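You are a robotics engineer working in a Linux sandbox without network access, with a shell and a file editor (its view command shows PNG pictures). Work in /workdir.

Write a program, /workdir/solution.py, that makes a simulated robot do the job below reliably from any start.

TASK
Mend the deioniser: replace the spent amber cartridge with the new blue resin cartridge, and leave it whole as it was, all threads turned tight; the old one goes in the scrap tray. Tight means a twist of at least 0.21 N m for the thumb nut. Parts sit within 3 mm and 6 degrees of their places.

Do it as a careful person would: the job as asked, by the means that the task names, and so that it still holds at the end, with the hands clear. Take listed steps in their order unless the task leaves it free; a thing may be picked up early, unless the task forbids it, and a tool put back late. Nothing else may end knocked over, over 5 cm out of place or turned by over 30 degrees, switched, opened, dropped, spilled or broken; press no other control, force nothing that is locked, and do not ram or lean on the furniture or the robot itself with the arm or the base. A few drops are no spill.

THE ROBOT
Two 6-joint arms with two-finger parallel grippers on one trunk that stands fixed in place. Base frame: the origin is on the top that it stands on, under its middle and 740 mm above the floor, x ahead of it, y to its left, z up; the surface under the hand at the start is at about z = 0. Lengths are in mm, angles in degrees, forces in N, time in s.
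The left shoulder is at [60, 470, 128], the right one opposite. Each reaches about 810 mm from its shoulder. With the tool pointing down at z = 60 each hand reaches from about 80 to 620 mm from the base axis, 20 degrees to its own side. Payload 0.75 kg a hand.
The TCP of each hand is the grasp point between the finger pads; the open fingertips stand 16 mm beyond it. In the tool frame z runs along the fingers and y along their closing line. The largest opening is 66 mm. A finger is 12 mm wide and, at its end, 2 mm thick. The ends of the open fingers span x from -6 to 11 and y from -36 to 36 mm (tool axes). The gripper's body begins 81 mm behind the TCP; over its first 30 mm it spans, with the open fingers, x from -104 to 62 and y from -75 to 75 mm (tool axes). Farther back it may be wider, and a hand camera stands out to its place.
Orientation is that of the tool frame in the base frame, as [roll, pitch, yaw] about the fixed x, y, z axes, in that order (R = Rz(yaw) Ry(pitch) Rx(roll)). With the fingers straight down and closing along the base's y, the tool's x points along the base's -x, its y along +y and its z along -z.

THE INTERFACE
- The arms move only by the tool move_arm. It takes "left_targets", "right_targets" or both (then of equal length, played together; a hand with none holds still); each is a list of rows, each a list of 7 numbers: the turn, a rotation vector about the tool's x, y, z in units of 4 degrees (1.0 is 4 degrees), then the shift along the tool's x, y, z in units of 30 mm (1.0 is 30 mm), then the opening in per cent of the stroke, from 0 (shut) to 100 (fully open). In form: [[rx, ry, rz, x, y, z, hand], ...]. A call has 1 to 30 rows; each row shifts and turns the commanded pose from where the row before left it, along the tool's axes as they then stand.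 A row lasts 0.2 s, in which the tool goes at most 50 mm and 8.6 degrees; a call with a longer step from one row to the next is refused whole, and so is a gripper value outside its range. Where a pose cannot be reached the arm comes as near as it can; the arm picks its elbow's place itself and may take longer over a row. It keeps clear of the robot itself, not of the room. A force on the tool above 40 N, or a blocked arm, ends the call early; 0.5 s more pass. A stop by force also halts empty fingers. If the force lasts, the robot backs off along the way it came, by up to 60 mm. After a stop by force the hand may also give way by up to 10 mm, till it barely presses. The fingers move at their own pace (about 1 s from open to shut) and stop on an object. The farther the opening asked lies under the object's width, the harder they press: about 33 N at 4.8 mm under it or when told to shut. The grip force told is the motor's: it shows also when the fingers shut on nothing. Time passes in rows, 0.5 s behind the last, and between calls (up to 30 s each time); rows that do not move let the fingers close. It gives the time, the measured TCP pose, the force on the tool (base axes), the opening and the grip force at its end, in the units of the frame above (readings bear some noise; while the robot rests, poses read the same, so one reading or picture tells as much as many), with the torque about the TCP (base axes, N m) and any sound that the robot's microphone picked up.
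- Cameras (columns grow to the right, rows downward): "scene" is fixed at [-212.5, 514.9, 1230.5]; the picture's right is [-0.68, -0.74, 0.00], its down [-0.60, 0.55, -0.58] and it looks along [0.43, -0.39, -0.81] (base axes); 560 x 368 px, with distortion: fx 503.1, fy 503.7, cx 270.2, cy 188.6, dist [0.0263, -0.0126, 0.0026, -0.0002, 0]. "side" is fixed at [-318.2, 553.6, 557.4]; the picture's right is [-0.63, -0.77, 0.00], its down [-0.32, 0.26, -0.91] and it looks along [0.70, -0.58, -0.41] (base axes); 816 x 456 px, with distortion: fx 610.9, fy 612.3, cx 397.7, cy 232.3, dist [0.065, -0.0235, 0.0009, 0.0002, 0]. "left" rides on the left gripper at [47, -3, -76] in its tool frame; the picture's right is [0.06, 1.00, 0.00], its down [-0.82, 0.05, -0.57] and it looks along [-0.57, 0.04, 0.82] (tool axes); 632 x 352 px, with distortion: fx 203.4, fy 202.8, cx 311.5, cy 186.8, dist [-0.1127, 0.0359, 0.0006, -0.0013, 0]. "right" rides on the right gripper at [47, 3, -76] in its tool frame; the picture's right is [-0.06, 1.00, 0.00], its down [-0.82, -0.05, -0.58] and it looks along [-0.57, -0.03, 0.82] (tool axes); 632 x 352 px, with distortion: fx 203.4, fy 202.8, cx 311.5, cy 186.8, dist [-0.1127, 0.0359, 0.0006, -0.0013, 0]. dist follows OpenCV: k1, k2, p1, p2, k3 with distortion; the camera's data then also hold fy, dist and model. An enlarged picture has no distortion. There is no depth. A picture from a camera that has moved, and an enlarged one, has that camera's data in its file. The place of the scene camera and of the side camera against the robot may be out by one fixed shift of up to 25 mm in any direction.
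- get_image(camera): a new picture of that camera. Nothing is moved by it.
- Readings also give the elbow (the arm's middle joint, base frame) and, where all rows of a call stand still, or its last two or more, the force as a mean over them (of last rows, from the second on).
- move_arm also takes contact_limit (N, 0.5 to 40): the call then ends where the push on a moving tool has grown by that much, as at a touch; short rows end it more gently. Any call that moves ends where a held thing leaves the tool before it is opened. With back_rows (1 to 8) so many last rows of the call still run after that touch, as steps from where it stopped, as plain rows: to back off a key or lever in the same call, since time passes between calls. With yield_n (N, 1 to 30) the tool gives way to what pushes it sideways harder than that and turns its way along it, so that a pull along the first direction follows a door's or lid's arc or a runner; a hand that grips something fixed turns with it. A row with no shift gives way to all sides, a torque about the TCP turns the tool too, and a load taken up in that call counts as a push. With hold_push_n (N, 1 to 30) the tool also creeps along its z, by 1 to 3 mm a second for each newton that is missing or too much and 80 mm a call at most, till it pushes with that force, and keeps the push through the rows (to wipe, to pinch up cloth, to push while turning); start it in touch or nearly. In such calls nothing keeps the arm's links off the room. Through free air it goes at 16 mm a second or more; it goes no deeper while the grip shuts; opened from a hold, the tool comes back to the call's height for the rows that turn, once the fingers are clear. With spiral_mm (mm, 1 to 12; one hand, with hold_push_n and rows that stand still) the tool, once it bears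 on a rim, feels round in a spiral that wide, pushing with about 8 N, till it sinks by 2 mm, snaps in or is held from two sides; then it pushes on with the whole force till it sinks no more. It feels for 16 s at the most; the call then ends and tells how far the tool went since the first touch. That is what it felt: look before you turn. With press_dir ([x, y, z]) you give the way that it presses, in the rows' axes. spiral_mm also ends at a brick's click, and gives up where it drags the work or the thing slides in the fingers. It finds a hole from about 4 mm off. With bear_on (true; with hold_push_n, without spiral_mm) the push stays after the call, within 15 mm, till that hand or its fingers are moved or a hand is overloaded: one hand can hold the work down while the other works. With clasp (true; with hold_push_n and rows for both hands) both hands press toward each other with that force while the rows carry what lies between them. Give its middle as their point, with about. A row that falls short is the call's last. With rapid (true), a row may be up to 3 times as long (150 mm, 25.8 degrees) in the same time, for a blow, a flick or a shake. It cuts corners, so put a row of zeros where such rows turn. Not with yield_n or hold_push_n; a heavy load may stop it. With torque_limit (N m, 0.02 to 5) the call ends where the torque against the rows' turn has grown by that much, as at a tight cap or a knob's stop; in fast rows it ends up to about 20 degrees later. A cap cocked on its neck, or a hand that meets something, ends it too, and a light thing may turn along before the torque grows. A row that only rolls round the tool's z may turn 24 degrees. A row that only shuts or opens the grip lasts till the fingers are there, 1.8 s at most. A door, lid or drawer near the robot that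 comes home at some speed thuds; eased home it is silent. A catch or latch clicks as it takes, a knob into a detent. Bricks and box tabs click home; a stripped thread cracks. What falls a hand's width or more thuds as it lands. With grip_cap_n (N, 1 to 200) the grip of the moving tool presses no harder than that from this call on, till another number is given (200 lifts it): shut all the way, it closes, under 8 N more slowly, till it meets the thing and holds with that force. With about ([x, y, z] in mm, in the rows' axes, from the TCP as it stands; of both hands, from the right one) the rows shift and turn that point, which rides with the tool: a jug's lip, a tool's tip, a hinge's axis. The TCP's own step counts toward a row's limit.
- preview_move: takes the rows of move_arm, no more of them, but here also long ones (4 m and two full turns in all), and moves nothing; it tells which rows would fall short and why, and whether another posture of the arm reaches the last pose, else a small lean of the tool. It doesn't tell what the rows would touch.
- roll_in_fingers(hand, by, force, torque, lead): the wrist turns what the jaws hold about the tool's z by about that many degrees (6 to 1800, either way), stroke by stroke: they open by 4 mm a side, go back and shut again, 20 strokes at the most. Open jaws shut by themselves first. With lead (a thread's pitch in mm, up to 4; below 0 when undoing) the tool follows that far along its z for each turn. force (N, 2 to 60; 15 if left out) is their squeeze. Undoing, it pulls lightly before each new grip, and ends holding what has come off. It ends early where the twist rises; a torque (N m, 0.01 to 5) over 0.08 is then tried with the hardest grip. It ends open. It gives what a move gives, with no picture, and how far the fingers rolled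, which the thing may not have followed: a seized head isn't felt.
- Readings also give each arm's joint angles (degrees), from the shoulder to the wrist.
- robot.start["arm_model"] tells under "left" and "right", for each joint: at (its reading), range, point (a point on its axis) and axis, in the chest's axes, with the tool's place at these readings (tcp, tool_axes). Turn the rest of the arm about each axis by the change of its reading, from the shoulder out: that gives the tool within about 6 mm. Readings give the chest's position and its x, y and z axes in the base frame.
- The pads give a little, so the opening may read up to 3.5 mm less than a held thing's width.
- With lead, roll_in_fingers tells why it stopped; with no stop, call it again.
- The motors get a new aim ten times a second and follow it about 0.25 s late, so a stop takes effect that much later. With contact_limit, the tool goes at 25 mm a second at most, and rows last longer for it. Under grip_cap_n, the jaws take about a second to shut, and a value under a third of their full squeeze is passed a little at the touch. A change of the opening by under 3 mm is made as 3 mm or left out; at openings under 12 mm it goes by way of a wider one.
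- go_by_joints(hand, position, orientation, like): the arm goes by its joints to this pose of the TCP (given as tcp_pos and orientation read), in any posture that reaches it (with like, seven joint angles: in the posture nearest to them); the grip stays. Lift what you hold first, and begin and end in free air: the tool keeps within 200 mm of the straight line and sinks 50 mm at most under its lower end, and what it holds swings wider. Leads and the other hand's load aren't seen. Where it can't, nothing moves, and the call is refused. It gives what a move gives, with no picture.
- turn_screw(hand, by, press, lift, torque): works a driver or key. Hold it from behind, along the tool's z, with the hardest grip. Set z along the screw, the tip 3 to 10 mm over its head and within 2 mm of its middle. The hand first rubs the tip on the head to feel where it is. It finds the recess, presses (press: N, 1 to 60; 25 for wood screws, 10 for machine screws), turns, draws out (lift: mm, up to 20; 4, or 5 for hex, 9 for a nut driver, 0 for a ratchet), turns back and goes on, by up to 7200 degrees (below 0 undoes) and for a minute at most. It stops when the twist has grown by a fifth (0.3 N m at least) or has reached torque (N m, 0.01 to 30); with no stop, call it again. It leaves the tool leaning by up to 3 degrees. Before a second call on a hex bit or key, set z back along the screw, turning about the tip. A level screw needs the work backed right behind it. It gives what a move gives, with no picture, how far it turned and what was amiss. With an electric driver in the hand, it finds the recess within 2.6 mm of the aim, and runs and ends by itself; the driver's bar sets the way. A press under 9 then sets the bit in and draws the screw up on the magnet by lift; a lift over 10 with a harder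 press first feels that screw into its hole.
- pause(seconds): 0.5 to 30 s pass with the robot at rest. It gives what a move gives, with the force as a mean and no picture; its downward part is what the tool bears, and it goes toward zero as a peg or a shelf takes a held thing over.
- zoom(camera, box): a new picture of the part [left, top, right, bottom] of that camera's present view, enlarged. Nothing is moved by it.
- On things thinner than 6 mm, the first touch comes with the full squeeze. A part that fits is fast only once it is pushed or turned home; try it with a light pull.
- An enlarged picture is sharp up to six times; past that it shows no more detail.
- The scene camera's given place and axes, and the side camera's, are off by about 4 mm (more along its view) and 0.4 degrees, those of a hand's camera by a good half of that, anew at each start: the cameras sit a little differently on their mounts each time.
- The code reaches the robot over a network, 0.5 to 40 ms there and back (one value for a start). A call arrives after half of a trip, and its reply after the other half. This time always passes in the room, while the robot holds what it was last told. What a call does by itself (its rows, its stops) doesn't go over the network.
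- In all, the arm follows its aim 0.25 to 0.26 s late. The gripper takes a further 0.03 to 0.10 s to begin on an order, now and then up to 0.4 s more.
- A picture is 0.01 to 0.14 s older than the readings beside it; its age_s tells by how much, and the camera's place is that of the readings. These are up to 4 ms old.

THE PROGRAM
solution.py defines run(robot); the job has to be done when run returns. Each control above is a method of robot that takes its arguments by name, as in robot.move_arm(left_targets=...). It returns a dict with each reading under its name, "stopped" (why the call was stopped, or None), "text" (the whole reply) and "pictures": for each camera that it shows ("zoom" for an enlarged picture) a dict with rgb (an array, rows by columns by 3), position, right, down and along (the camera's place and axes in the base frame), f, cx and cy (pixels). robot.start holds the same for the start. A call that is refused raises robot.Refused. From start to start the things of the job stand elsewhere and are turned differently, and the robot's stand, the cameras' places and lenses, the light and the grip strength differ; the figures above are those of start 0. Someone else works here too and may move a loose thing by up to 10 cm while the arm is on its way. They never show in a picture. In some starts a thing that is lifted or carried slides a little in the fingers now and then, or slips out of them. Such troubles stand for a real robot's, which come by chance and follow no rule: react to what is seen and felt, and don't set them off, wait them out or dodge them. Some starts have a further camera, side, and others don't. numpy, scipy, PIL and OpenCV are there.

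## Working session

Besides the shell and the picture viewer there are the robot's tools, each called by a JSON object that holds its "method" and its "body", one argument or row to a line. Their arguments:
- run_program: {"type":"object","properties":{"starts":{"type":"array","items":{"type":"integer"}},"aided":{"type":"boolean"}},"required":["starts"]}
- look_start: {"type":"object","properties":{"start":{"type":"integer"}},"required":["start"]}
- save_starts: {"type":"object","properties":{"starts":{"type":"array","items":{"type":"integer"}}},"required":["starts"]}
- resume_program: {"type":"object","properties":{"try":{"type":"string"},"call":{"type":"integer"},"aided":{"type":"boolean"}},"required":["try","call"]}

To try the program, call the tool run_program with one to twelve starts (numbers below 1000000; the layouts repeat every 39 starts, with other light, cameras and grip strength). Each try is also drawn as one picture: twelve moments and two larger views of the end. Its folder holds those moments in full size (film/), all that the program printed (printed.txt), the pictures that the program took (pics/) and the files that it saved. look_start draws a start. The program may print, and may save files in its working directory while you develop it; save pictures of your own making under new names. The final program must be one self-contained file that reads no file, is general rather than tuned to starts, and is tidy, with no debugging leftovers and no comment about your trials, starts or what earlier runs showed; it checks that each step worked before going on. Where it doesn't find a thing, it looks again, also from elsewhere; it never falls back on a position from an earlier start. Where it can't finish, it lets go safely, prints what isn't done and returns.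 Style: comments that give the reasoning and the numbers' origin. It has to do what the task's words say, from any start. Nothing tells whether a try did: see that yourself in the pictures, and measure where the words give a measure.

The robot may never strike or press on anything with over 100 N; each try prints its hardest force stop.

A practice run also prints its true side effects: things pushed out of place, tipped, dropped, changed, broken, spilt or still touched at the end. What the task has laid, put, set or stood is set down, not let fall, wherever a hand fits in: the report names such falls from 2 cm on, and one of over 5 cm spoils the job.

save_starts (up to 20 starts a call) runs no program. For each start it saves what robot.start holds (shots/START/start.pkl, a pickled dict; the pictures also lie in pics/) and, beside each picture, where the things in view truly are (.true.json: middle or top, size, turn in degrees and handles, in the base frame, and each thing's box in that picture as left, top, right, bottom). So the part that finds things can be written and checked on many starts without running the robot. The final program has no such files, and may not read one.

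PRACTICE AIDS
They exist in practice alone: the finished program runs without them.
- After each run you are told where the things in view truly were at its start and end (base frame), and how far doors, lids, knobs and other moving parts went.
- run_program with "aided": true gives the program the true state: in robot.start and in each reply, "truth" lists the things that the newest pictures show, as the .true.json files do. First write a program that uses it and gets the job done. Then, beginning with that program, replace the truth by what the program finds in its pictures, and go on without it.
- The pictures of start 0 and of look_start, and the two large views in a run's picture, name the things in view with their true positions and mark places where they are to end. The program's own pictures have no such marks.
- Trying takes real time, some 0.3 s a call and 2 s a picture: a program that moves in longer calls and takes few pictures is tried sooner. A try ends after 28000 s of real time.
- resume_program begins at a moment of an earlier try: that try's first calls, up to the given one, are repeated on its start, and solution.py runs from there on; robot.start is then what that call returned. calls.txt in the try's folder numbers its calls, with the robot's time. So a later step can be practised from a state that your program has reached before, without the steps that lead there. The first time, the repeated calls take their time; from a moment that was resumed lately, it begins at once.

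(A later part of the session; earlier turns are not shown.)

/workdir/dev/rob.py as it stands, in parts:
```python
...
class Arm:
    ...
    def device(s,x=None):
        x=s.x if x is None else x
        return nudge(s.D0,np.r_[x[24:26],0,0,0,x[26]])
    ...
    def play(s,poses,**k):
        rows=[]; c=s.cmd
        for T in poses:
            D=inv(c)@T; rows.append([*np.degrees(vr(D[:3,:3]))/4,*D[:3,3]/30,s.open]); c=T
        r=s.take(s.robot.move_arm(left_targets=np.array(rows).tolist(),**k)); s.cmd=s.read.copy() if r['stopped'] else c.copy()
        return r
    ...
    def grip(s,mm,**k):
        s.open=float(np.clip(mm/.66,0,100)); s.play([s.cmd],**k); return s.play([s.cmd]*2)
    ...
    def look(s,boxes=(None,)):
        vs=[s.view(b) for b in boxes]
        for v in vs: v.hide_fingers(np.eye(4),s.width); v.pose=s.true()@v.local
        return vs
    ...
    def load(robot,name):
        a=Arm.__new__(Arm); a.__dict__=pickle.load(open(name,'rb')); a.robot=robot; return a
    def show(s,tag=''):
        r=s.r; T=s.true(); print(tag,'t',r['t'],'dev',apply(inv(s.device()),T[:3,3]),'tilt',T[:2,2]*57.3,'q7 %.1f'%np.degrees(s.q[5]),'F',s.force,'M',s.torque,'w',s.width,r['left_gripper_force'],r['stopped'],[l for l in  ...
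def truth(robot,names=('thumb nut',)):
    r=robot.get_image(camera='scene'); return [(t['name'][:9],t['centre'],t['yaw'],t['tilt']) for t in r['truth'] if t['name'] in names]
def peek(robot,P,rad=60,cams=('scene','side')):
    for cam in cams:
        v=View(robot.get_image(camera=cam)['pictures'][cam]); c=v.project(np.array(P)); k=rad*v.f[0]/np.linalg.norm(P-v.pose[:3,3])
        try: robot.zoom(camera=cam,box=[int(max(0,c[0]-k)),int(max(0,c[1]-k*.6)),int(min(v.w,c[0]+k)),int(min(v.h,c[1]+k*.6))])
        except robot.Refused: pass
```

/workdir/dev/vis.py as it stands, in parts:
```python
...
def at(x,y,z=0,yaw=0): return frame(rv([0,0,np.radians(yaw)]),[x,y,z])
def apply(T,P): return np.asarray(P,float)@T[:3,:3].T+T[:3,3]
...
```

View /workdir/v/g.png

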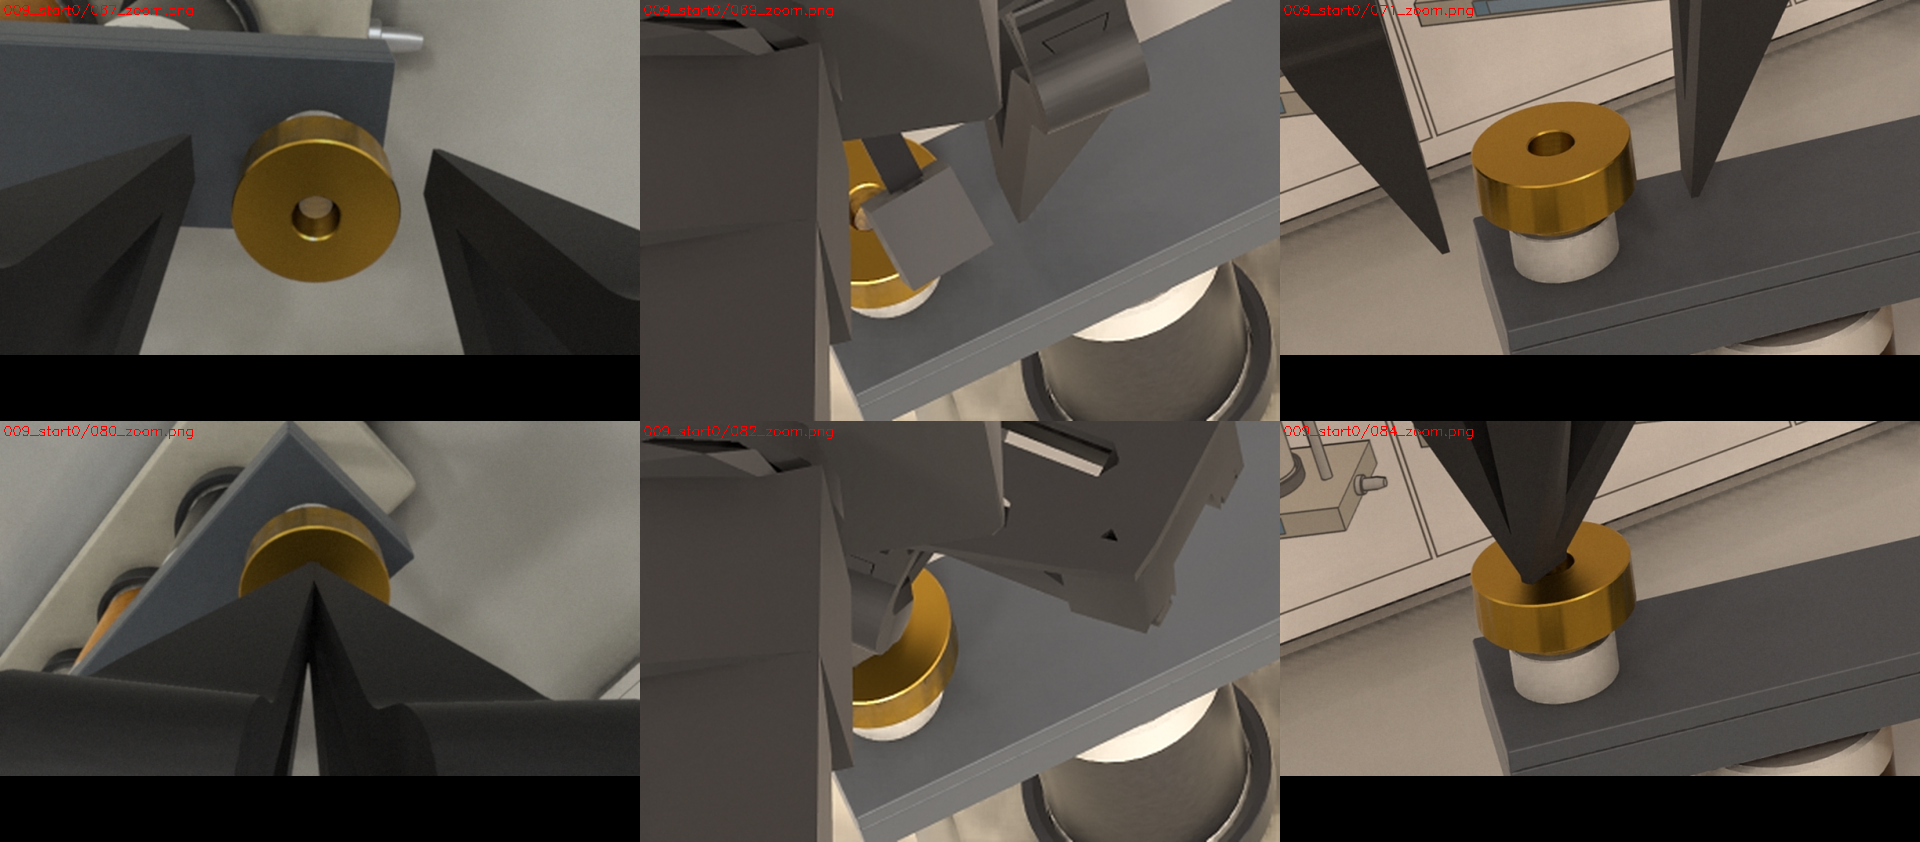

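```bash
cd /workdir; ls; ls dev runs; cat dev/vis.py
```

```text
dev
grid.py
ls_starts.py
mont.py
pics
runs
shots
solution.py
start0
v
dev:
__pycache__
arm0.py
ba.py
fing.py
rob.py
t1.py
t2.py
tri.py
vis.py

runs:
003_start7
004_start0
005_start0
005_start5
006_start0
006_start5
007_start22
007_start31
007_start37
008_start1
008_start3
008_start4
008_start6
009_start0
import numpy as np, cv2
from scipy.spatial.transform import Rotation as Rot
from scipy import ndimage
inv=np.linalg.inv
def rv(v): return Rot.from_rotvec(v).as_matrix()
def vr(R): return Rot.from_matrix(R).as_rotvec()
def frame(R=np.eye(3),p=(0,0,0)):
    T=np.eye(4); T[:3,:3]=R; T[:3,3]=p; return T
def at(x,y,z=0,yaw=0): return frame(rv([0,0,np.radians(yaw)]),[x,y,z])
def apply(T,P): return np.asarray(P,float)@T[:3,:3].T+T[:3,3]
def unit(v): return v/np.maximum(np.linalg.norm(v,axis=-1,keepdims=True),1e-9)
def twist(x,c):
    R=rv(x[3:]); return frame(R,c-R@c+x[:3])
TABLE,BRASS,SLATE,BEIGE,BLACK,WHITE,STEEL,AMBER,BLUE,RED,HOLE,COAL=np.array([(1,1,1),(.95,.68,.18),(.48,.51,.56),(1.1,1.08,.98),(.25,.25,.25),(1.25,1.25,1.25),(1.0,1.0,1.03),(1.3,.75,.2),(.35,.45,1.15),(.85,.22,.18),(.35,.25,.1),(.3,.3,.3)])
def can(r,z0,z1,col,x=0,y=0): return ('can',np.array([x,y,(z0+z1)/2]),np.array([r,r,(z1-z0)/2]),col)
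def box(l,w,z0,z1,col,x=0,y=0): return ('box',np.array([x,y,(z0+z1)/2]),np.array([l/2,w/2,(z1-z0)/2]),col)
def cartridge(col): return [can(20,0,11,WHITE),can(19.95,11,59.4,col),can(20,59.4,69.5,WHITE),can(6.95,69.5,83.2,WHITE)]
SHAPES=dict(
 base=[box(239.2,83.9,1,22,BEIGE)]+[can(3.9,22,134,STEEL,x) for x in(-100,100)]+[can(24.15,22,32.1,BLACK,x) for x in(-58,0,58)],
 carbon=cartridge(COAL),fine=cartridge(WHITE),amber=cartridge(AMBER),blue=cartridge(BLUE),
 head=[box(229.6,41.6,.4,16,SLATE)],sleeve=[can(9.8,0,9.8,WHITE)],nut=[can(8.5,0,5.3,BRASS),can(14.95,5.3,16,BRASS),can(4.2,15.9,16.02,HOLE)],seal=[can(13.5,0,5,RED)])
FINGER=[np.array([(x,y,z) for x,z,ys in piece for y in ys],float) for piece in (
  [(8.6,17.1,(0,2)),(-1.2,17.1,(0,2)),(19,-36,(5,26)),(19,-55,(6,26)),(-27,-53,(6.5,24))],
  [(19,-36,(6,24)),(27,-42,(6,25)),(30,-62,(6,26)),(-27,-53,(6.5,24)),(-30,-70,(7,24)),(19,-72,(6,24))])]
OPP=np.array([[.33,.33,.33],[1.,-1,0],[.5,.5,-1]])
class View:
    def __init__(s,pic,grey=None):
        s.rgb=np.asarray(pic['rgb']); s.h,s.w=s.rgb.shape[:2]
        s.pose=frame(Rot.from_matrix(np.c_[pic['right'],pic['down'],pic['along']]).as_matrix(),pic['position'])
        s.f=np.array([pic['f'],pic.get('fy',pic['f'])]); s.c=np.array([pic['cx'],pic['cy']]); s.dist=np.array(pic.get('dist',[0]*5),float)
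        if grey is None:
            px=s.rgb.reshape(-1,3)[::7].astype(float); v=px.mean(1)
            k=(np.ptp(px,axis=1)<.25*v)&(v>np.percentile(v,55)); grey=np.median(px[k] if k.any() else px,0)
        s.grey=grey; s.img=cv2.GaussianBlur((s.rgb/grey@OPP.T).astype(np.float32),(0,0),.7)
        s.free=np.ones((s.h,s.w),np.uint8)
    def project(s,P):
        c=apply(inv(s.pose),P); z=np.maximum(c[...,2],1e-3); x,y=np.clip(c[...,0]/z,-2.5,2.5),np.clip(c[...,1]/z,-2.5,2.5)
        k1,k2,p1,p2,k3=s.dist; r=x*x+y*y; g=1+r*(k1+r*(k2+r*k3))
        return np.stack([x*g+2*p1*x*y+p2*(r+2*x*x),y*g+p1*(r+2*y*y)+2*p2*x*y],-1)*s.f+s.c
    def rays(s,uv):
        K=np.array([[s.f[0],0,s.c[0]],[0,s.f[1],s.c[1]],[0,0,1]])
        n=cv2.undistortPointsIter(np.array(uv,float).reshape(-1,1,2),K,s.dist,None,None,(3,30,1e-6))[:,0]
        return unit(np.c_[n,np.ones(len(n))])@s.pose[:3,:3].T
    def hide_fingers(s,tool,width,margin=1.2):
        for sg in(-1,1):
            for piece in FINGER:
                P=(piece+[0,width/2,0])*[1,sg,1]
                P=np.concatenate([P[:,None]*t+P[None]*(1-t) for t in(.15,.3,.5)]).reshape(-1,3)
                uv=s.project(apply(tool,P)); cv2.fillConvexPoly(s.free,cv2.convexHull(np.round(uv).astype(np.int32)),0)
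        k=int(margin*s.f[0]/100)+1; s.free=cv2.erode(s.free,np.ones((2*k+1,2*k+1),np.uint8))
    def sample(s,uv):
        return cv2.remap(s.img,uv[...,0].astype(np.float32),uv[...,1].astype(np.float32),cv2.INTER_LINEAR,borderMode=cv2.BORDER_REPLICATE)
    def sees(s,uv,m=3):
        ok=(uv[...,0]>m)&(uv[...,0]<s.w-1-m)&(uv[...,1]>m)&(uv[...,1]<s.h-1-m)
        return ok&(s.free[np.clip(uv[...,1],0,s.h-1).astype(int),np.clip(uv[...,0],0,s.w-1).astype(int)]>0)
def cast(parts,eye,P):
    D=unit(P-eye); best=np.full(len(P),np.inf); col=np.tile(TABLE,(len(P),1))
    for solids,T in parts:
        o0=apply(inv(T),eye); d=D@T[:3,:3]; d=np.where(abs(d)<1e-9,1e-9,d)
        for kind,c,h,colour in solids:
            o=o0-c; t1,t2=(-h-o)/d,(h-o)/d; lo,hi=np.minimum(t1,t2),np.maximum(t1,t2)
            if kind=='can':
                a=(d[:,:2]**2).sum(1); b=d[:,:2]@o[:2]; disc=b*b-a*(o[:2]@o[:2]-h[0]**2); root=np.sqrt(np.maximum(disc,0))
                side,out=(-b-root)/a,np.where(disc>0,(-b+root)/a,-1)
            else: side,out=lo[:,:2].max(1),hi[:,:2].min(1)
            t=np.maximum(side,lo[:,2]); hit=(t<np.minimum(out,hi[:,2]))&(t>0)&(t<best)
            best[hit]=t[hit]; col[hit]=colour*np.where(side[hit]>lo[hit,2],.8,1)[:,None]
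    return best,col
def outline(solid,eye,step):
    kind,c,h,_=solid; P=[];D=[]
    def line(a,b):
        n=int(np.clip(np.linalg.norm(b-a)/step,0,60)); t=(np.arange(n)[:,None]+.5)/max(n,1); P.append(a+(b-a)*t); D.append(np.tile(unit(b-a),(n,1)))
    if kind=='can':
        n=int(np.clip(2*np.pi*h[0]/step,12,72)); a=np.arange(n)*2*np.pi/n
        for z in(-h[2],h[2]): P.append(np.c_[h[0]*np.cos(a),h[0]*np.sin(a),a*0+z]); D.append(np.c_[-np.sin(a),np.cos(a),a*0])
        o=eye-c; dist=np.hypot(*o[:2])
        if dist>h[0]*1.05:
            for a in np.arctan2(o[1],o[0])+np.array([-1,1])*np.arccos(h[0]/dist): line(h*[np.cos(a),np.sin(a),-1],h*[np.cos(a),np.sin(a),1])
    else:
        for k in range(3):
            for a in(-1,1):
                for b in(-1,1): line(h*np.roll([-1,a,b],k),h*np.roll([1,a,b],k))
    return np.concatenate(P)+c,np.concatenate(D)
def edges(view,movers,others=()):
    eye=view.pose[:3,3]; P=[];D=[];I=[]
    for i,(solids,T) in enumerate(movers):
        e=apply(inv(T),eye)
        for j,s in enumerate(solids):
            p,d=outline(s,e,5*np.linalg.norm(e-s[1])/view.f[0]); P.append(apply(T,p)); D.append(d@T[:3,:3].T); I.append(np.full(len(p),i*100+j))
    P,D,I=map(np.concatenate,(P,D,I)); k=view.sees(view.project(P))&((P-eye)@view.pose[:3,2]>15); P,D,I=P[k],D[k],I[k]
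    dist=np.linalg.norm(P-eye,axis=1); side=unit(np.cross(D,P-eye)); px=(dist/view.f[0])[:,None]
    offs=[-2.5*px,-.2+0*px,.2+0*px,2.5*px]
    t,col=cast(list(movers)+list(others),eye,np.concatenate([P+o*side for o in offs])); t=t.reshape(4,-1); col=col.reshape(4,-1,3)@OPP.T
    step=col[2]-col[1]; size=np.linalg.norm(step,axis=1); near=np.linalg.norm(col[0]-col[1],axis=1)+np.linalg.norm(col[2]-col[3],axis=1)
    k=(t[1:3].max(0)>dist-1)&(size>.09)&(near<.5*size)
    return P[k],D[k],side[k],step[k],I[k]
def normals(view,P,D,S):
    uv=view.project(P); t=unit(view.project(P+.1*D)-uv); n=t[:,::-1]*[1,-1]
    return uv,t,n*np.sign(((view.project(P+.1*S)-uv)*n).sum(1))[:,None]
def profile(view,P,D,S,step,reach):
    uv,t,n=normals(view,P,D,S); o=np.arange(-reach-2,reach+3.)
    line=uv[:,None]+o[None,:,None]*n[:,None]
    v=sum(view.sample(line+k*t[:,None]) for k in(-1.5,0,1.5))/3
    g=np.einsum('ijk,ik->ij',v[:,2:]-v[:,:-2],unit(step))/2
    g*=view.sees(line[:,1:-1],1)
    return uv,n,g,o[1:-1]
def match(view,P,D,S,step,reach):
    uv,n,g,o=profile(view,P,D,S,step,reach); size=np.linalg.norm(step,axis=1)
    mid=g[:,1:-1]; peak=(mid>=g[:,:-2])&(mid>g[:,2:])
    q=np.minimum(mid/(.02+.1*size[:,None]),1.3)*peak*np.exp(-.7*(o[1:-1]/reach)**2); j=q.argmax(1)+1; i=np.arange(len(P))
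    a,b,c=g[i,j-1],g[i,j],g[i,j+1]; off=o[j]+.5*(a-c)/np.minimum(a-2*b+c,-1e-6)
    ok=(q.max(1)>0)&(b>.008+.035*size)
    return uv,n,np.where(ok,off,0),ok*np.clip(b/.07,0,1)
def fit(views,movers,others,*a,**k):
    return align(views,lambda v,M:edges(v,[(s,M@T) for s,T in movers],others),*a,**k)
def finger_edges(v,M):
    P=[];D=[];I=[]
    for sg in(-1,1):
        G=(np.array([(15,16.3,-15),(8.6,1.9,17.1),(8,-.07,17.1),(-1.15,-.14,17.05),(-12.6,3.06,-14.4)])+[0,v.width/2,0])*[1,sg,1]
        for a,b,t in((1,0,np.linspace(.05,.9,20)),(2,3,np.linspace(.2,.8,6)),(3,4,np.linspace(.05,.95,20))):
            P.append(G[a]+(G[b]-G[a])*t[:,None]); D.append(np.tile(unit(G[b]-G[a]),(len(t),1))); I.append(np.tile([2,sg*(v.width/2+4),2],(len(t),1)))
    P,D,I=map(np.concatenate,(P,D,I)); P=apply(M,P); I=apply(M,I); D=D@M[:3,:3].T
    S=unit(np.cross(D,P-v.pose[:3,3])); S*=np.sign(((P-I)*S).sum(1))[:,None]; k=v.sees(v.project(P))
    return P[k],D[k],S[k],np.tile([.6,0,0],(k.sum(),1)),np.zeros(k.sum(),int)
def align(views,marks,centre,sigma,reaches=(10,7,5,3,3),axes=np.eye(3),x0=None):
    x=np.zeros(6) if x0 is None else x0.copy(); B=np.kron(np.eye(2),axes); prior=inv(sigma) if np.ndim(sigma)==2 else B@np.diag(1/np.r_[sigma[:3],np.radians(sigma[3:])]**2)@B.T
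    for reach in reaches:
        M=twist(x,centre); c=apply(M,centre); J=[];r=[];w=[];dbg=[]
        for v in views:
            P,D,S,step,I=marks(v,M)
            if not len(P): continue
            uv,n,off,wt=match(v,P,D,S,step,reach)
            G=np.stack([((v.project(P+.05*e)-uv)*n).sum(1)/.05 for e in np.eye(3)],1)
            J.append(np.c_[G,np.cross(P-c,G)]); r.append(off); w.append(wt); dbg.append((v,P,uv,n,off,wt,I,np.linalg.norm(step,axis=1),S))
        if not J: return dict(M=M,x=x,score=0,n=0,cov=inv(prior),dbg=[])
        J,r,w=map(np.concatenate,(J,r,w)); d=np.zeros(6)
        for scale in np.geomspace(reach,max(.8,reach/4),5):
            W=w/(1+((r-J@d)/scale)**2)**2/(2+scale)**2
            H=J.T@(J*W[:,None])+prior; d=np.linalg.solve(H,J.T@(W*r)-prior@x)
        x=np.r_[x[:3]+d[:3],vr(rv(d[3:])@rv(x[3:]))]
    good=(w>0)&(abs(r-J@d)<1.2)
    return dict(M=twist(x,centre),x=x,score=good.mean(),n=good.sum(),cov=inv(H),dbg=dbg,rms=np.sqrt(np.mean((r-J@d)[good]**2)) if good.any() else 9)
def draw(res,k=2,views=None):
    out=[]
    for v,P,uv,n,off,wt,*_ in res['dbg']:
        im=cv2.resize(np.clip(v.rgb/v.grey*165,0,255).astype(np.uint8)[:,:,::-1],None,fx=k,fy=k,interpolation=cv2.INTER_CUBIC)
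        m=cv2.resize(v.free,None,fx=k,fy=k,interpolation=0); im[cv2.morphologyEx(m,cv2.MORPH_GRADIENT,np.ones((2,2)))>0]=(255,0,255)
        for p,o,w in zip(uv,off,wt):
            q=tuple(int(round(a)) for a in (p+.5)*k-.5); cv2.circle(im,q,1,(0,255,0) if w>0 and abs(o)<1.2 else (0,255,255) if w>0 else (0,0,255),-1)
        out.append(im)
    return out
def device(D):
    S=SHAPES
    return [(S['base'],D),(S['carbon'],D@at(-58,0,22)),(S['amber'],D@at(0,0,22)),(S['fine'],D@at(58,0,22)),(S['head'],D@at(0,0,97))]+[(S[n],D@at(x,0,z)) for n,z in(('sleeve',113),('nut',123)) for x in(-100,100)]
```

```bash
cd /workdir; cat dev/rob.py; cat solution.py; cat runs/009_start0/calls.txt | tail -30
```

```text
from vis import *
import pickle,os,time
np.set_printoptions(precision=2,suppress=True,linewidth=200)
DOWN=np.diag([-1.,1,-1])
def down(p,yaw,tilt=0): return frame(rv([0,0,np.radians(yaw)])@DOWN@rv([0,np.radians(tilt),0]),p)
def gap(A,B): return np.r_[A[:3,3]-B[:3,3],vr(A[:3,:3]@B[:3,:3].T)]
def nudge(T,t): return frame(rv(t[3:])@T[:3,:3],T[:3,3]+t[:3])
def skew(v): return np.cross(np.eye(3),v)
K6=np.array([1,1,1,57.3,57.3,57.3])
JOINTS=[0,1,3,4,5,6]
class Arm:
    def __init__(s,robot):
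        s.robot=robot; s.m=robot.start['arm_model']['left']; s.chest=np.array(robot.start['chest position'])
        s.take(robot.start); s.cmd=s.read.copy(); s.open=100; s.mount=np.eye(4); s.grey=None
        d=np.radians
        s.sig=np.r_[d([.5,.6,.6,2.5,2.5,2.5]),d([.3,.3,.3]),1.5,d([.2,.2]),.5,.5,1,d([.3,.3,.3]),.4,.4,.4,d([.12,.12,.12]),40,40,d(10)]
        s.x=np.zeros(len(s.sig)); s.P=np.diag(s.sig**2); s.D0=None
    def take(s,r):
        s.r=r; T=frame(Rot.from_euler('xyz',r['left_orientation'],degrees=True).as_matrix(),r['left_tcp_pos'])
        if hasattr(s,'x'):
            g=gap(T,s.read); k=np.exp(-np.linalg.norm(g[:3])/150-np.linalg.norm(g[3:])/1.5); i=slice(18,24)
            s.x[i]*=k; s.P[i]*=k; s.P[:,i]*=k; s.P[i,i]+=np.diag(s.sig[i]**2)*(1-k*k)
        s.read=T; s.q=np.radians(r['left_joint angles'])[JOINTS]; s.width=r['left_grip_width']; s.force=np.array(r.get('left_mean force',r['left_wrist_force'])); s.torque=np.array(r['left_wrist_torque'])
        return r
    def fk(s,q):
        m=s.m; G=np.eye(4); ax=[];pt=[]
        for j,a in zip(JOINTS,q):
            u=unit(np.array(m['axis'][j])); p=m['point'][j]+s.chest
            ax.append(G[:3,:3]@u); pt.append(apply(G,p)); R=rv(u*(a-np.radians(m['at'][j]))); G=G@frame(R,p-R@p)
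        T=G@frame(Rot.from_matrix(np.array(m['tool_axes']).T).as_matrix(),m['tcp']+s.chest); ax=np.array(ax); pt=np.array(pt)
        return T,np.c_[np.cross(ax,T[:3,3]-pt),ax].T,pt
    def ik(s,T,q=None):
        q=s.q.copy() if q is None else q.copy()
        for _ in range(40):
            F,J,_=s.fk(q); e=gap(T,F); d=np.linalg.solve(J,e); q+=d*min(1,.3/(abs(d).max()+1e-9))
            if abs(d).max()<1e-5: break
        return q
    def true(s,read=None,q=None,x=None):
        read=s.read if read is None else read; q=s.q if q is None else q; x=s.x if x is None else x
        F,J,_=s.fk(q); dq=x[:6].copy(); dq[[1,2,4]]+=x[6:9]*(J[2,[1,2,4]]-[-300,-250,0])/300
        T=twist(np.r_[0,0,x[9:12],0],np.array([280.,200,0]))@s.fk(q+dq)[0]@inv(F)@read@twist(x[12:18],np.zeros(3))
        return nudge(T,x[18:24])
    def device(s,x=None):
        x=s.x if x is None else x
        return nudge(s.D0,np.r_[x[24:26],0,0,0,x[26]])
    def aim(s,T):
        A=T.copy(); q=None
        for _ in range(3): q=s.ik(A,q); A=A@inv(s.true(A,q))@T
        return A
    def play(s,poses,**k):
        rows=[]; c=s.cmd
        for T in poses:
            D=inv(c)@T; rows.append([*np.degrees(vr(D[:3,:3]))/4,*D[:3,3]/30,s.open]); c=T
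        r=s.take(s.robot.move_arm(left_targets=np.array(rows).tolist(),**k)); s.cmd=s.read.copy() if r['stopped'] else c.copy()
        return r
    def line(s,A,step=35,turn=7,**k):
        g=gap(A,s.cmd); n=int(max(1,np.ceil(max(np.linalg.norm(g[:3])/step,np.degrees(np.linalg.norm(g[3:]))/turn))))
        P=[nudge(s.cmd,g*i/n) for i in range(1,n+1)]
        for i in range(0,n,30):
            r=s.play(P[i:i+30],**k)
            if r['stopped']: break
        return r
    def go(s,T,**k): return s.line(s.aim(T),**k)
    def settle(s,T,tol=.5,tries=5,verbose=True):
        A=s.aim(T); J=s.fk(s.ik(A))[1]
        way=np.sign(np.linalg.solve(J,[0,0,-1,0,0,0])); way[[0,3,5]]=1
        back=J@(way*np.radians([-.9,-1.3,-1.2,-.8,-.9,-1.2])); lead=getattr(s,'lead',np.zeros(6))
        for i in range(tries):
            C=nudge(A,lead)
            if i==0: s.line(nudge(C,back)); s.play([C,C])
            else: s.play([nudge(C,back)]*2+[C,C])
            e=gap(A,s.read); lead=lead+e*(1 if i==0 else .7)
            if verbose: print('  settle',e*K6)
            if np.linalg.norm(e[:2])<tol and abs(e[2])<2*tol: break
        s.lead=lead
    def grip(s,mm,**k):
        s.open=float(np.clip(mm/.66,0,100)); s.play([s.cmd],**k); return s.play([s.cmd]*2)
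    def view(s,box=None):
        p=s.robot.get_image(camera='left')['pictures']['left'] if box is None else s.robot.zoom(camera='left',box=[int(b) for b in box])['pictures']['zoom']
        v=View(p,None if box is None else s.grey); s.grey=v.grey; v.local=s.mount@inv(s.read)@v.pose; v.width=s.width; v.pose=v.local; return v
    def calibrate(s):
        vs=[]
        for w in(30,66): s.grip(w); vs+=[s.view()]*(w==30)+[s.view([200,120,430,248])]
        r=align(vs,finger_edges,np.array([47,-3,-75.]),np.array([2.5,2.5,2.5,.3,.3,.3]),(20,14,8,5,3,3)); s.mount=inv(r['M'])@s.mount; print('mount',r['x']*K6,r['score'])
    def look(s,boxes=(None,)):
        vs=[s.view(b) for b in boxes]
        for v in vs: v.hide_fingers(np.eye(4),s.width); v.pose=s.true()@v.local
        return vs
    def fix(s,vs,parts,others=(),reaches=(8,5,3,3),tag=''):
        T=s.true(); c=T[:3,3]; D=s.device()
        def seen(x): M=T@inv(s.true(x=x))@s.device(x)@inv(D); return np.r_[apply(M,c)-c,vr(M[:3,:3])]
        H=np.array([seen(s.x+e*1e-3*s.sig)/(1e-3*sg) for e,sg in zip(np.eye(len(s.x)),s.sig)]).T
        C=H@s.P@H.T; r=fit(vs,[(a,D@b) for a,b in parts],others,c,C,reaches)
        print('fix',tag,r['x']*K6,'sc %.2f %d'%(r['score'],r['n']),np.sqrt(np.diag(r['cov']))*K6)
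        if r['score']>.4:
            K=s.P@H.T@inv(C); s.x=s.x+K@r['x']; s.P=s.P-K@(C-r['cov'])@K.T
            for v in vs: v.pose=s.true()@v.local
        s.nfix=getattr(s,'nfix',0)+1; cv2.imwrite('fix%02d.jpg'%s.nfix,np.hstack([a[:700] for a in draw(r)]))
        return r
    def save(s,name):
        pickle.dump({k:v for k,v in s.__dict__.items() if k!='robot'},open(name,'wb'))
    @staticmethod
    def load(robot,name):
        a=Arm.__new__(Arm); a.__dict__=pickle.load(open(name,'rb')); a.robot=robot; return a
    def show(s,tag=''):
        r=s.r; T=s.true(); print(tag,'t',r['t'],'dev',apply(inv(s.device()),T[:3,3]),'tilt',T[:2,2]*57.3,'q7 %.1f'%np.degrees(s.q[5]),'F',s.force,'M',s.torque,'w',s.width,r['left_gripper_force'],r['stopped'],[l for l in r['text'].split('\n') if not l.startswith(('left_','right_','chest','t:','left joints'))])
def truth(robot,names=('thumb nut',)):
    r=robot.get_image(camera='scene'); return [(t['name'][:9],t['centre'],t['yaw'],t['tilt']) for t in r['truth'] if t['name'] in names]
def peek(robot,P,rad=60,cams=('scene','side')):
    for cam in cams:
        v=View(robot.get_image(camera=cam)['pictures'][cam]); c=v.project(np.array(P)); k=rad*v.f[0]/np.linalg.norm(P-v.pose[:3,3])
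        try: robot.zoom(camera=cam,box=[int(max(0,c[0]-k)),int(max(0,c[1]-k*.6)),int(min(v.w,c[0]+k)),int(min(v.h,c[1]+k*.6))])
        except robot.Refused: pass
import sys; sys.path.insert(0,'/workdir/dev')
from rob import *
def run(robot):
    a=Arm(robot)
    tr={t['name']:t for t in robot.start['truth']}
    b=tr['deioniser base']; a.D0=at(*b['centre'][:2],0,b['yaw']); yaw=b['yaw']; parts=device(np.eye(4))
    a.calibrate()
    for (x,y,z,yw,tl) in [(0,10,240,0,0),(0,20,200,0,20),(100,0,175,30,0),(-100,0,175,-60,0),(-100,0,175,0,0)]:
        a.go(down(apply(a.device(),[x,y,z]),yaw+90+yw,tl)); a.play([a.cmd]*2)
        a.fix(a.look(),parts,reaches=(16,12,8,5,3))
    for i in range(4):
        a.settle(down(apply(a.device(),[-100+i*3,0,170]),yaw+90),tol=.2,tries=4)
    a.settle(down(apply(a.device(),[-100,0,165]),yaw+90))
    a.fix(a.look([None,[200,60,430,190]]),parts); a.show()
    a.grip(46)
    for z in (155,148,143): a.line(nudge(a.aim(down(apply(a.device(),[-100,0,z]),yaw+90)),a.lead)); a.show()
    a.fix(a.look([None,[200,100,430,230]]),parts); a.show()
    peek(robot,apply(a.device(),[-100,0,135]))
    a.save('arm.pkl'); print('SAVED',a.r['t'])
    for i in range(3):
        r=a.take(robot.roll_in_fingers(hand='left',by=-360,force=20,lead=-1.25)); a.cmd=a.read.copy(); a.show('roll'); print(truth(robot))
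    a.look([None,[200,100,430,230]])
    peek(robot,apply(a.device(),[-100,0,135]))
45 42.8 s move_arm
46 44.1 s move_arm
47 45.4 s move_arm
48 46.7 s move_arm
49 48.0 s move_arm
50 48.0 s get_image
51 48.0 s zoom
52 49.1 s move_arm
53 50.1 s move_arm
54 50.8 s move_arm
55 51.5 s move_arm
56 52.2 s move_arm
57 52.2 s get_image
58 52.2 s zoom
59 52.4 s get_image
60 52.4 s zoom
61 52.4 s get_image
62 52.5 s zoom
63 132.1 s roll_in_fingers
64 132.1 s get_image
65 134.1 s roll_in_fingers
66 134.1 s get_image
67 136.2 s roll_in_fingers
68 136.2 s get_image
69 136.2 s get_image
70 136.2 s zoom
71 136.2 s get_image
72 136.2 s zoom
73 136.2 s get_image
74 136.2 s zoom
```

```bash
cd /workdir; cat > solution.py <<'E'
import sys; sys.path.insert(0,'/workdir/dev')
from rob import *
def roll(a,deg,dz=0,step=24,**k):
    n=int(np.ceil(abs(deg)/step)); c=a.cmd
    return a.play([c@at(0,0,dz*(i+1)/n,deg*(i+1)/n) for i in range(n)],**k)
N=('thumb nut','deioniser base')
def run(robot):
    a=Arm.load(robot,'/workdir/runs/009_start0/arm.pkl')
    a.show('start'); print(truth(robot,N))
    roll(a,140-np.degrees(a.q[5])); a.show('back')
    for i in range(6):
        a.grip(0,grip_cap_n=20); a.show('shut')
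        for k in range(2):
            roll(a,-140,-.5); a.show('roll'); print(truth(robot,N))
        a.grip(44); a.show('open')
        roll(a,280); a.show('back')
    a.look([None,[200,100,430,230]])
    peek(robot,apply(a.device(),[-100,0,135]))
E
```

```text
(no output)
```

{"method": "resume_program", "body": {
  "try": "009_start0",
  "call": 62,
  "aided": true
}}

```text
start 0: the program ran to its end; ended at 119 s after 62 calls; force stops 0; side effects: none; picture: runs/010_start0/film.png
truly, at the start (base frame, mm): deioniser base middle [277.0, 216.0, 67.0], turned -105.0 degrees; carbon cartridge middle [292.0, 272.0, 64.0], turned -105.0 degrees; blue resin cartridge middle [445.0, 102.0, 42.0], turned -34.0 degrees; fine filter cartridge middle [262.0, 160.0, 64.0], turned -105.0 degrees; deioniser head middle [277.0, 216.0, 105.0], turned -105.0 degrees; pressure sleeve middle [302.0, 313.0, 118.0], turned -105.0 degrees; pressure sleeve middle [252.0, 119.0, 118.0], turned -105.0 degrees; thumb nut middle [302.0, 313.0, 131.0], turned -105.0 degrees; thumb nut middle [252.0, 119.0, 131.0], turned -105.0 degrees; spent amber cartridge middle [277.0, 216.0, 64.0], turned -105.0 degrees; spent tray top [336.0, -62.0, 4.0], turned -101.0 degrees; sealing ring middle [265.0, -430.0, 16.0], turned -90.0 degrees; sonde body middle [390.0, -430.0, 38.0], turned -90.0 degrees; seal rest middle [265.0, -430.0, 7.0], turned -90.0 degrees; battery middle [298.0, -305.0, 30.0], turned -90.0 degrees; battery middle [252.0, -305.0, 30.0], turned -90.0 degrees
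truly, at the end (base frame, mm): deioniser base middle [277.0, 216.0, 67.0], turned -104.0 degrees; carbon cartridge middle [291.0, 272.0, 64.0], turned -104.0 degrees; blue resin cartridge middle [445.0, 102.0, 42.0], turned -34.0 degrees; fine filter cartridge middle [262.0, 160.0, 64.0], turned -104.0 degrees; deioniser head middle [276.0, 216.0, 105.0], turned -104.0 degrees; pressure sleeve middle [301.0, 313.0, 119.0], turned -104.0 degrees; pressure sleeve middle [252.0, 119.0, 118.0], turned -104.0 degrees; thumb nut middle [302.0, 313.0, 137.0], turned 120.0 degrees; thumb nut middle [252.0, 119.0, 131.0], turned -104.0 degrees; spent amber cartridge middle [277.0, 216.0, 64.0], turned -104.0 degrees; spent tray top [336.0, -62.0, 4.0], turned -101.0 degrees; sealing ring middle [265.0, -430.0, 16.0], turned -90.0 degrees; sonde body middle [390.0, -430.0, 38.0], turned -90.0 degrees; seal rest middle [265.0, -430.0, 7.0], turned -90.0 degrees; battery middle [298.0, -305.0, 30.0], turned -90.0 degrees; leaflet middle [609.0, 164.0, 133.0], turned -90.0 degrees
02.0, 313.0, 134.0], 148.0, 0), ('thumb nut', [252.0, 119.0, 131.0], -104.0, 0)]
roll t 92.9 dev [-100.45   -2.56  143.74] tilt [-1.05  0.48] q7 171.7 F [-0.7  0.8  1.6] M [-0.06  0.04 -0.11] w 28.4 18.4 None []
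[('deioniser', [277.0, 216.0, 67.0], -104.0, 0), ('thumb nut', [302.0, 313.0, 135.0], -71.0, 0), ('thumb nut', [252.0, 119.0, 131.0], -104.0, 0)]
open t 94.8 dev [-99.74  -2.18 143.52] tilt [-0.96  0.27] q7 171.8 F [ 1.48 -0.28 -0.09] M [ 0.08  0.04 -0.06] w 43.6 0.0 None []
back t 97.7 dev [-98.56  -1.84 143.61] tilt [-0.75  0.13] q7 -106.9 F [ 0.2 -0.1 -0.2] M [-0.05  0.    0.08] w 43.6 0.0 None []
shut t 99.9 dev [-97.7   -1.52 143.7 ] tilt [-0.56  0.05] q7 -107.5 F [ 2.32 -1.27  0.07] M [-0.05  0.04 -0.02] w 28.8 18.7 None []
roll t 101.8 dev [-100.17    0.24  144.41] tilt [-0.16  0.27] q7 32.1 F [ 2.8 -0.7 -0.7] M [ 0.08  0.07 -0.09] w 28.4 19.3 None []
[('deioniser', [277.0, 216.0, 67.0], -104.0, 0), ('thumb nut', [302.0, 313.0, 135.0], 62.0, 0), ('thumb nut', [252.0, 119.0, 131.0], -104.0, 0)]
roll t 103.5 dev [-99.87  -0.86 144.81] tilt [-0.47  0.24] q7 171.4 F [ 3.  -0.3  0.1] M [-0.12 -0.07 -0.09] w 28.4 19.4 None []
[('deioniser', [277.0, 216.0, 67.0], -104.0, 0), ('thumb nut', [302.0, 313.0, 136.0], -159.0, 0), ('thumb nut', [252.0, 119.0, 131.0], -104.0, 0)]
open t 105.4 dev [-99.33  -1.33 144.91] tilt [-0.59  0.23] q7 172.1 F [ 1.79 -0.2  -0.72] M [-0.01 -0.06 -0.07] w 44.4 0.1 None []
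back t 108.3 dev [-97.89  -1.97 144.91] tilt [-0.83  0.07] q7 -107.0 F [-0.2  0.6  0.1] M [-0.03  0.05  0.09] w 44.4 0.0 None []
shut t 110.5 dev [-97.71  -1.09 144.89] tilt [-0.57 -0.09] q7 -107.7 F [ 1.36 -1.64  0.15] M [0.1  0.03 0.06] w 29.0 17.7 None []
roll t 112.2 dev [-99.98   1.55 145.19] tilt [0.13 0.17] q7 31.4 F [ 4.1  0.4 -0.2] M [-0.15 -0.09 -0.13] w 29.0 18.2 None []
[('deioniser', [277.0, 216.0, 67.0], -104.0, 0), ('thumb nut', [302.0, 313.0, 136.0], -20.0, 0), ('thumb nut', [252.0, 119.0, 131.0], -104.0, 0)]
roll t 114.0 dev [-100.19   -2.08  145.63] tilt [-0.83  0.43] q7 171.5 F [ 1.7 -0.9  1. ] M [-0.07 -0.01 -0.1 ] w 29.0 17.8 None []
[('deioniser', [277.0, 216.0, 67.0], -104.0, 0), ('thumb nut', [302.0, 313.0, 137.0], 120.0, 0), ('thumb nut', [252.0, 119.0, 131.0], -104.0, 0)]
open t 115.8 dev [-99.61  -2.35 145.83] tilt [-0.88  0.35] q7 172.3 F [ 0.1   0.79 -0.99] M [-0.01 -0.11 -0.09] w 44.0 0.0 None []
back t 118.7 dev [-98.25  -1.45 145.91] tilt [-0.68  0.06] q7 -106.8 F [-0.1  0.   0.8] M [-0.01  0.06  0.05] w 44.0 0.1 None []
```

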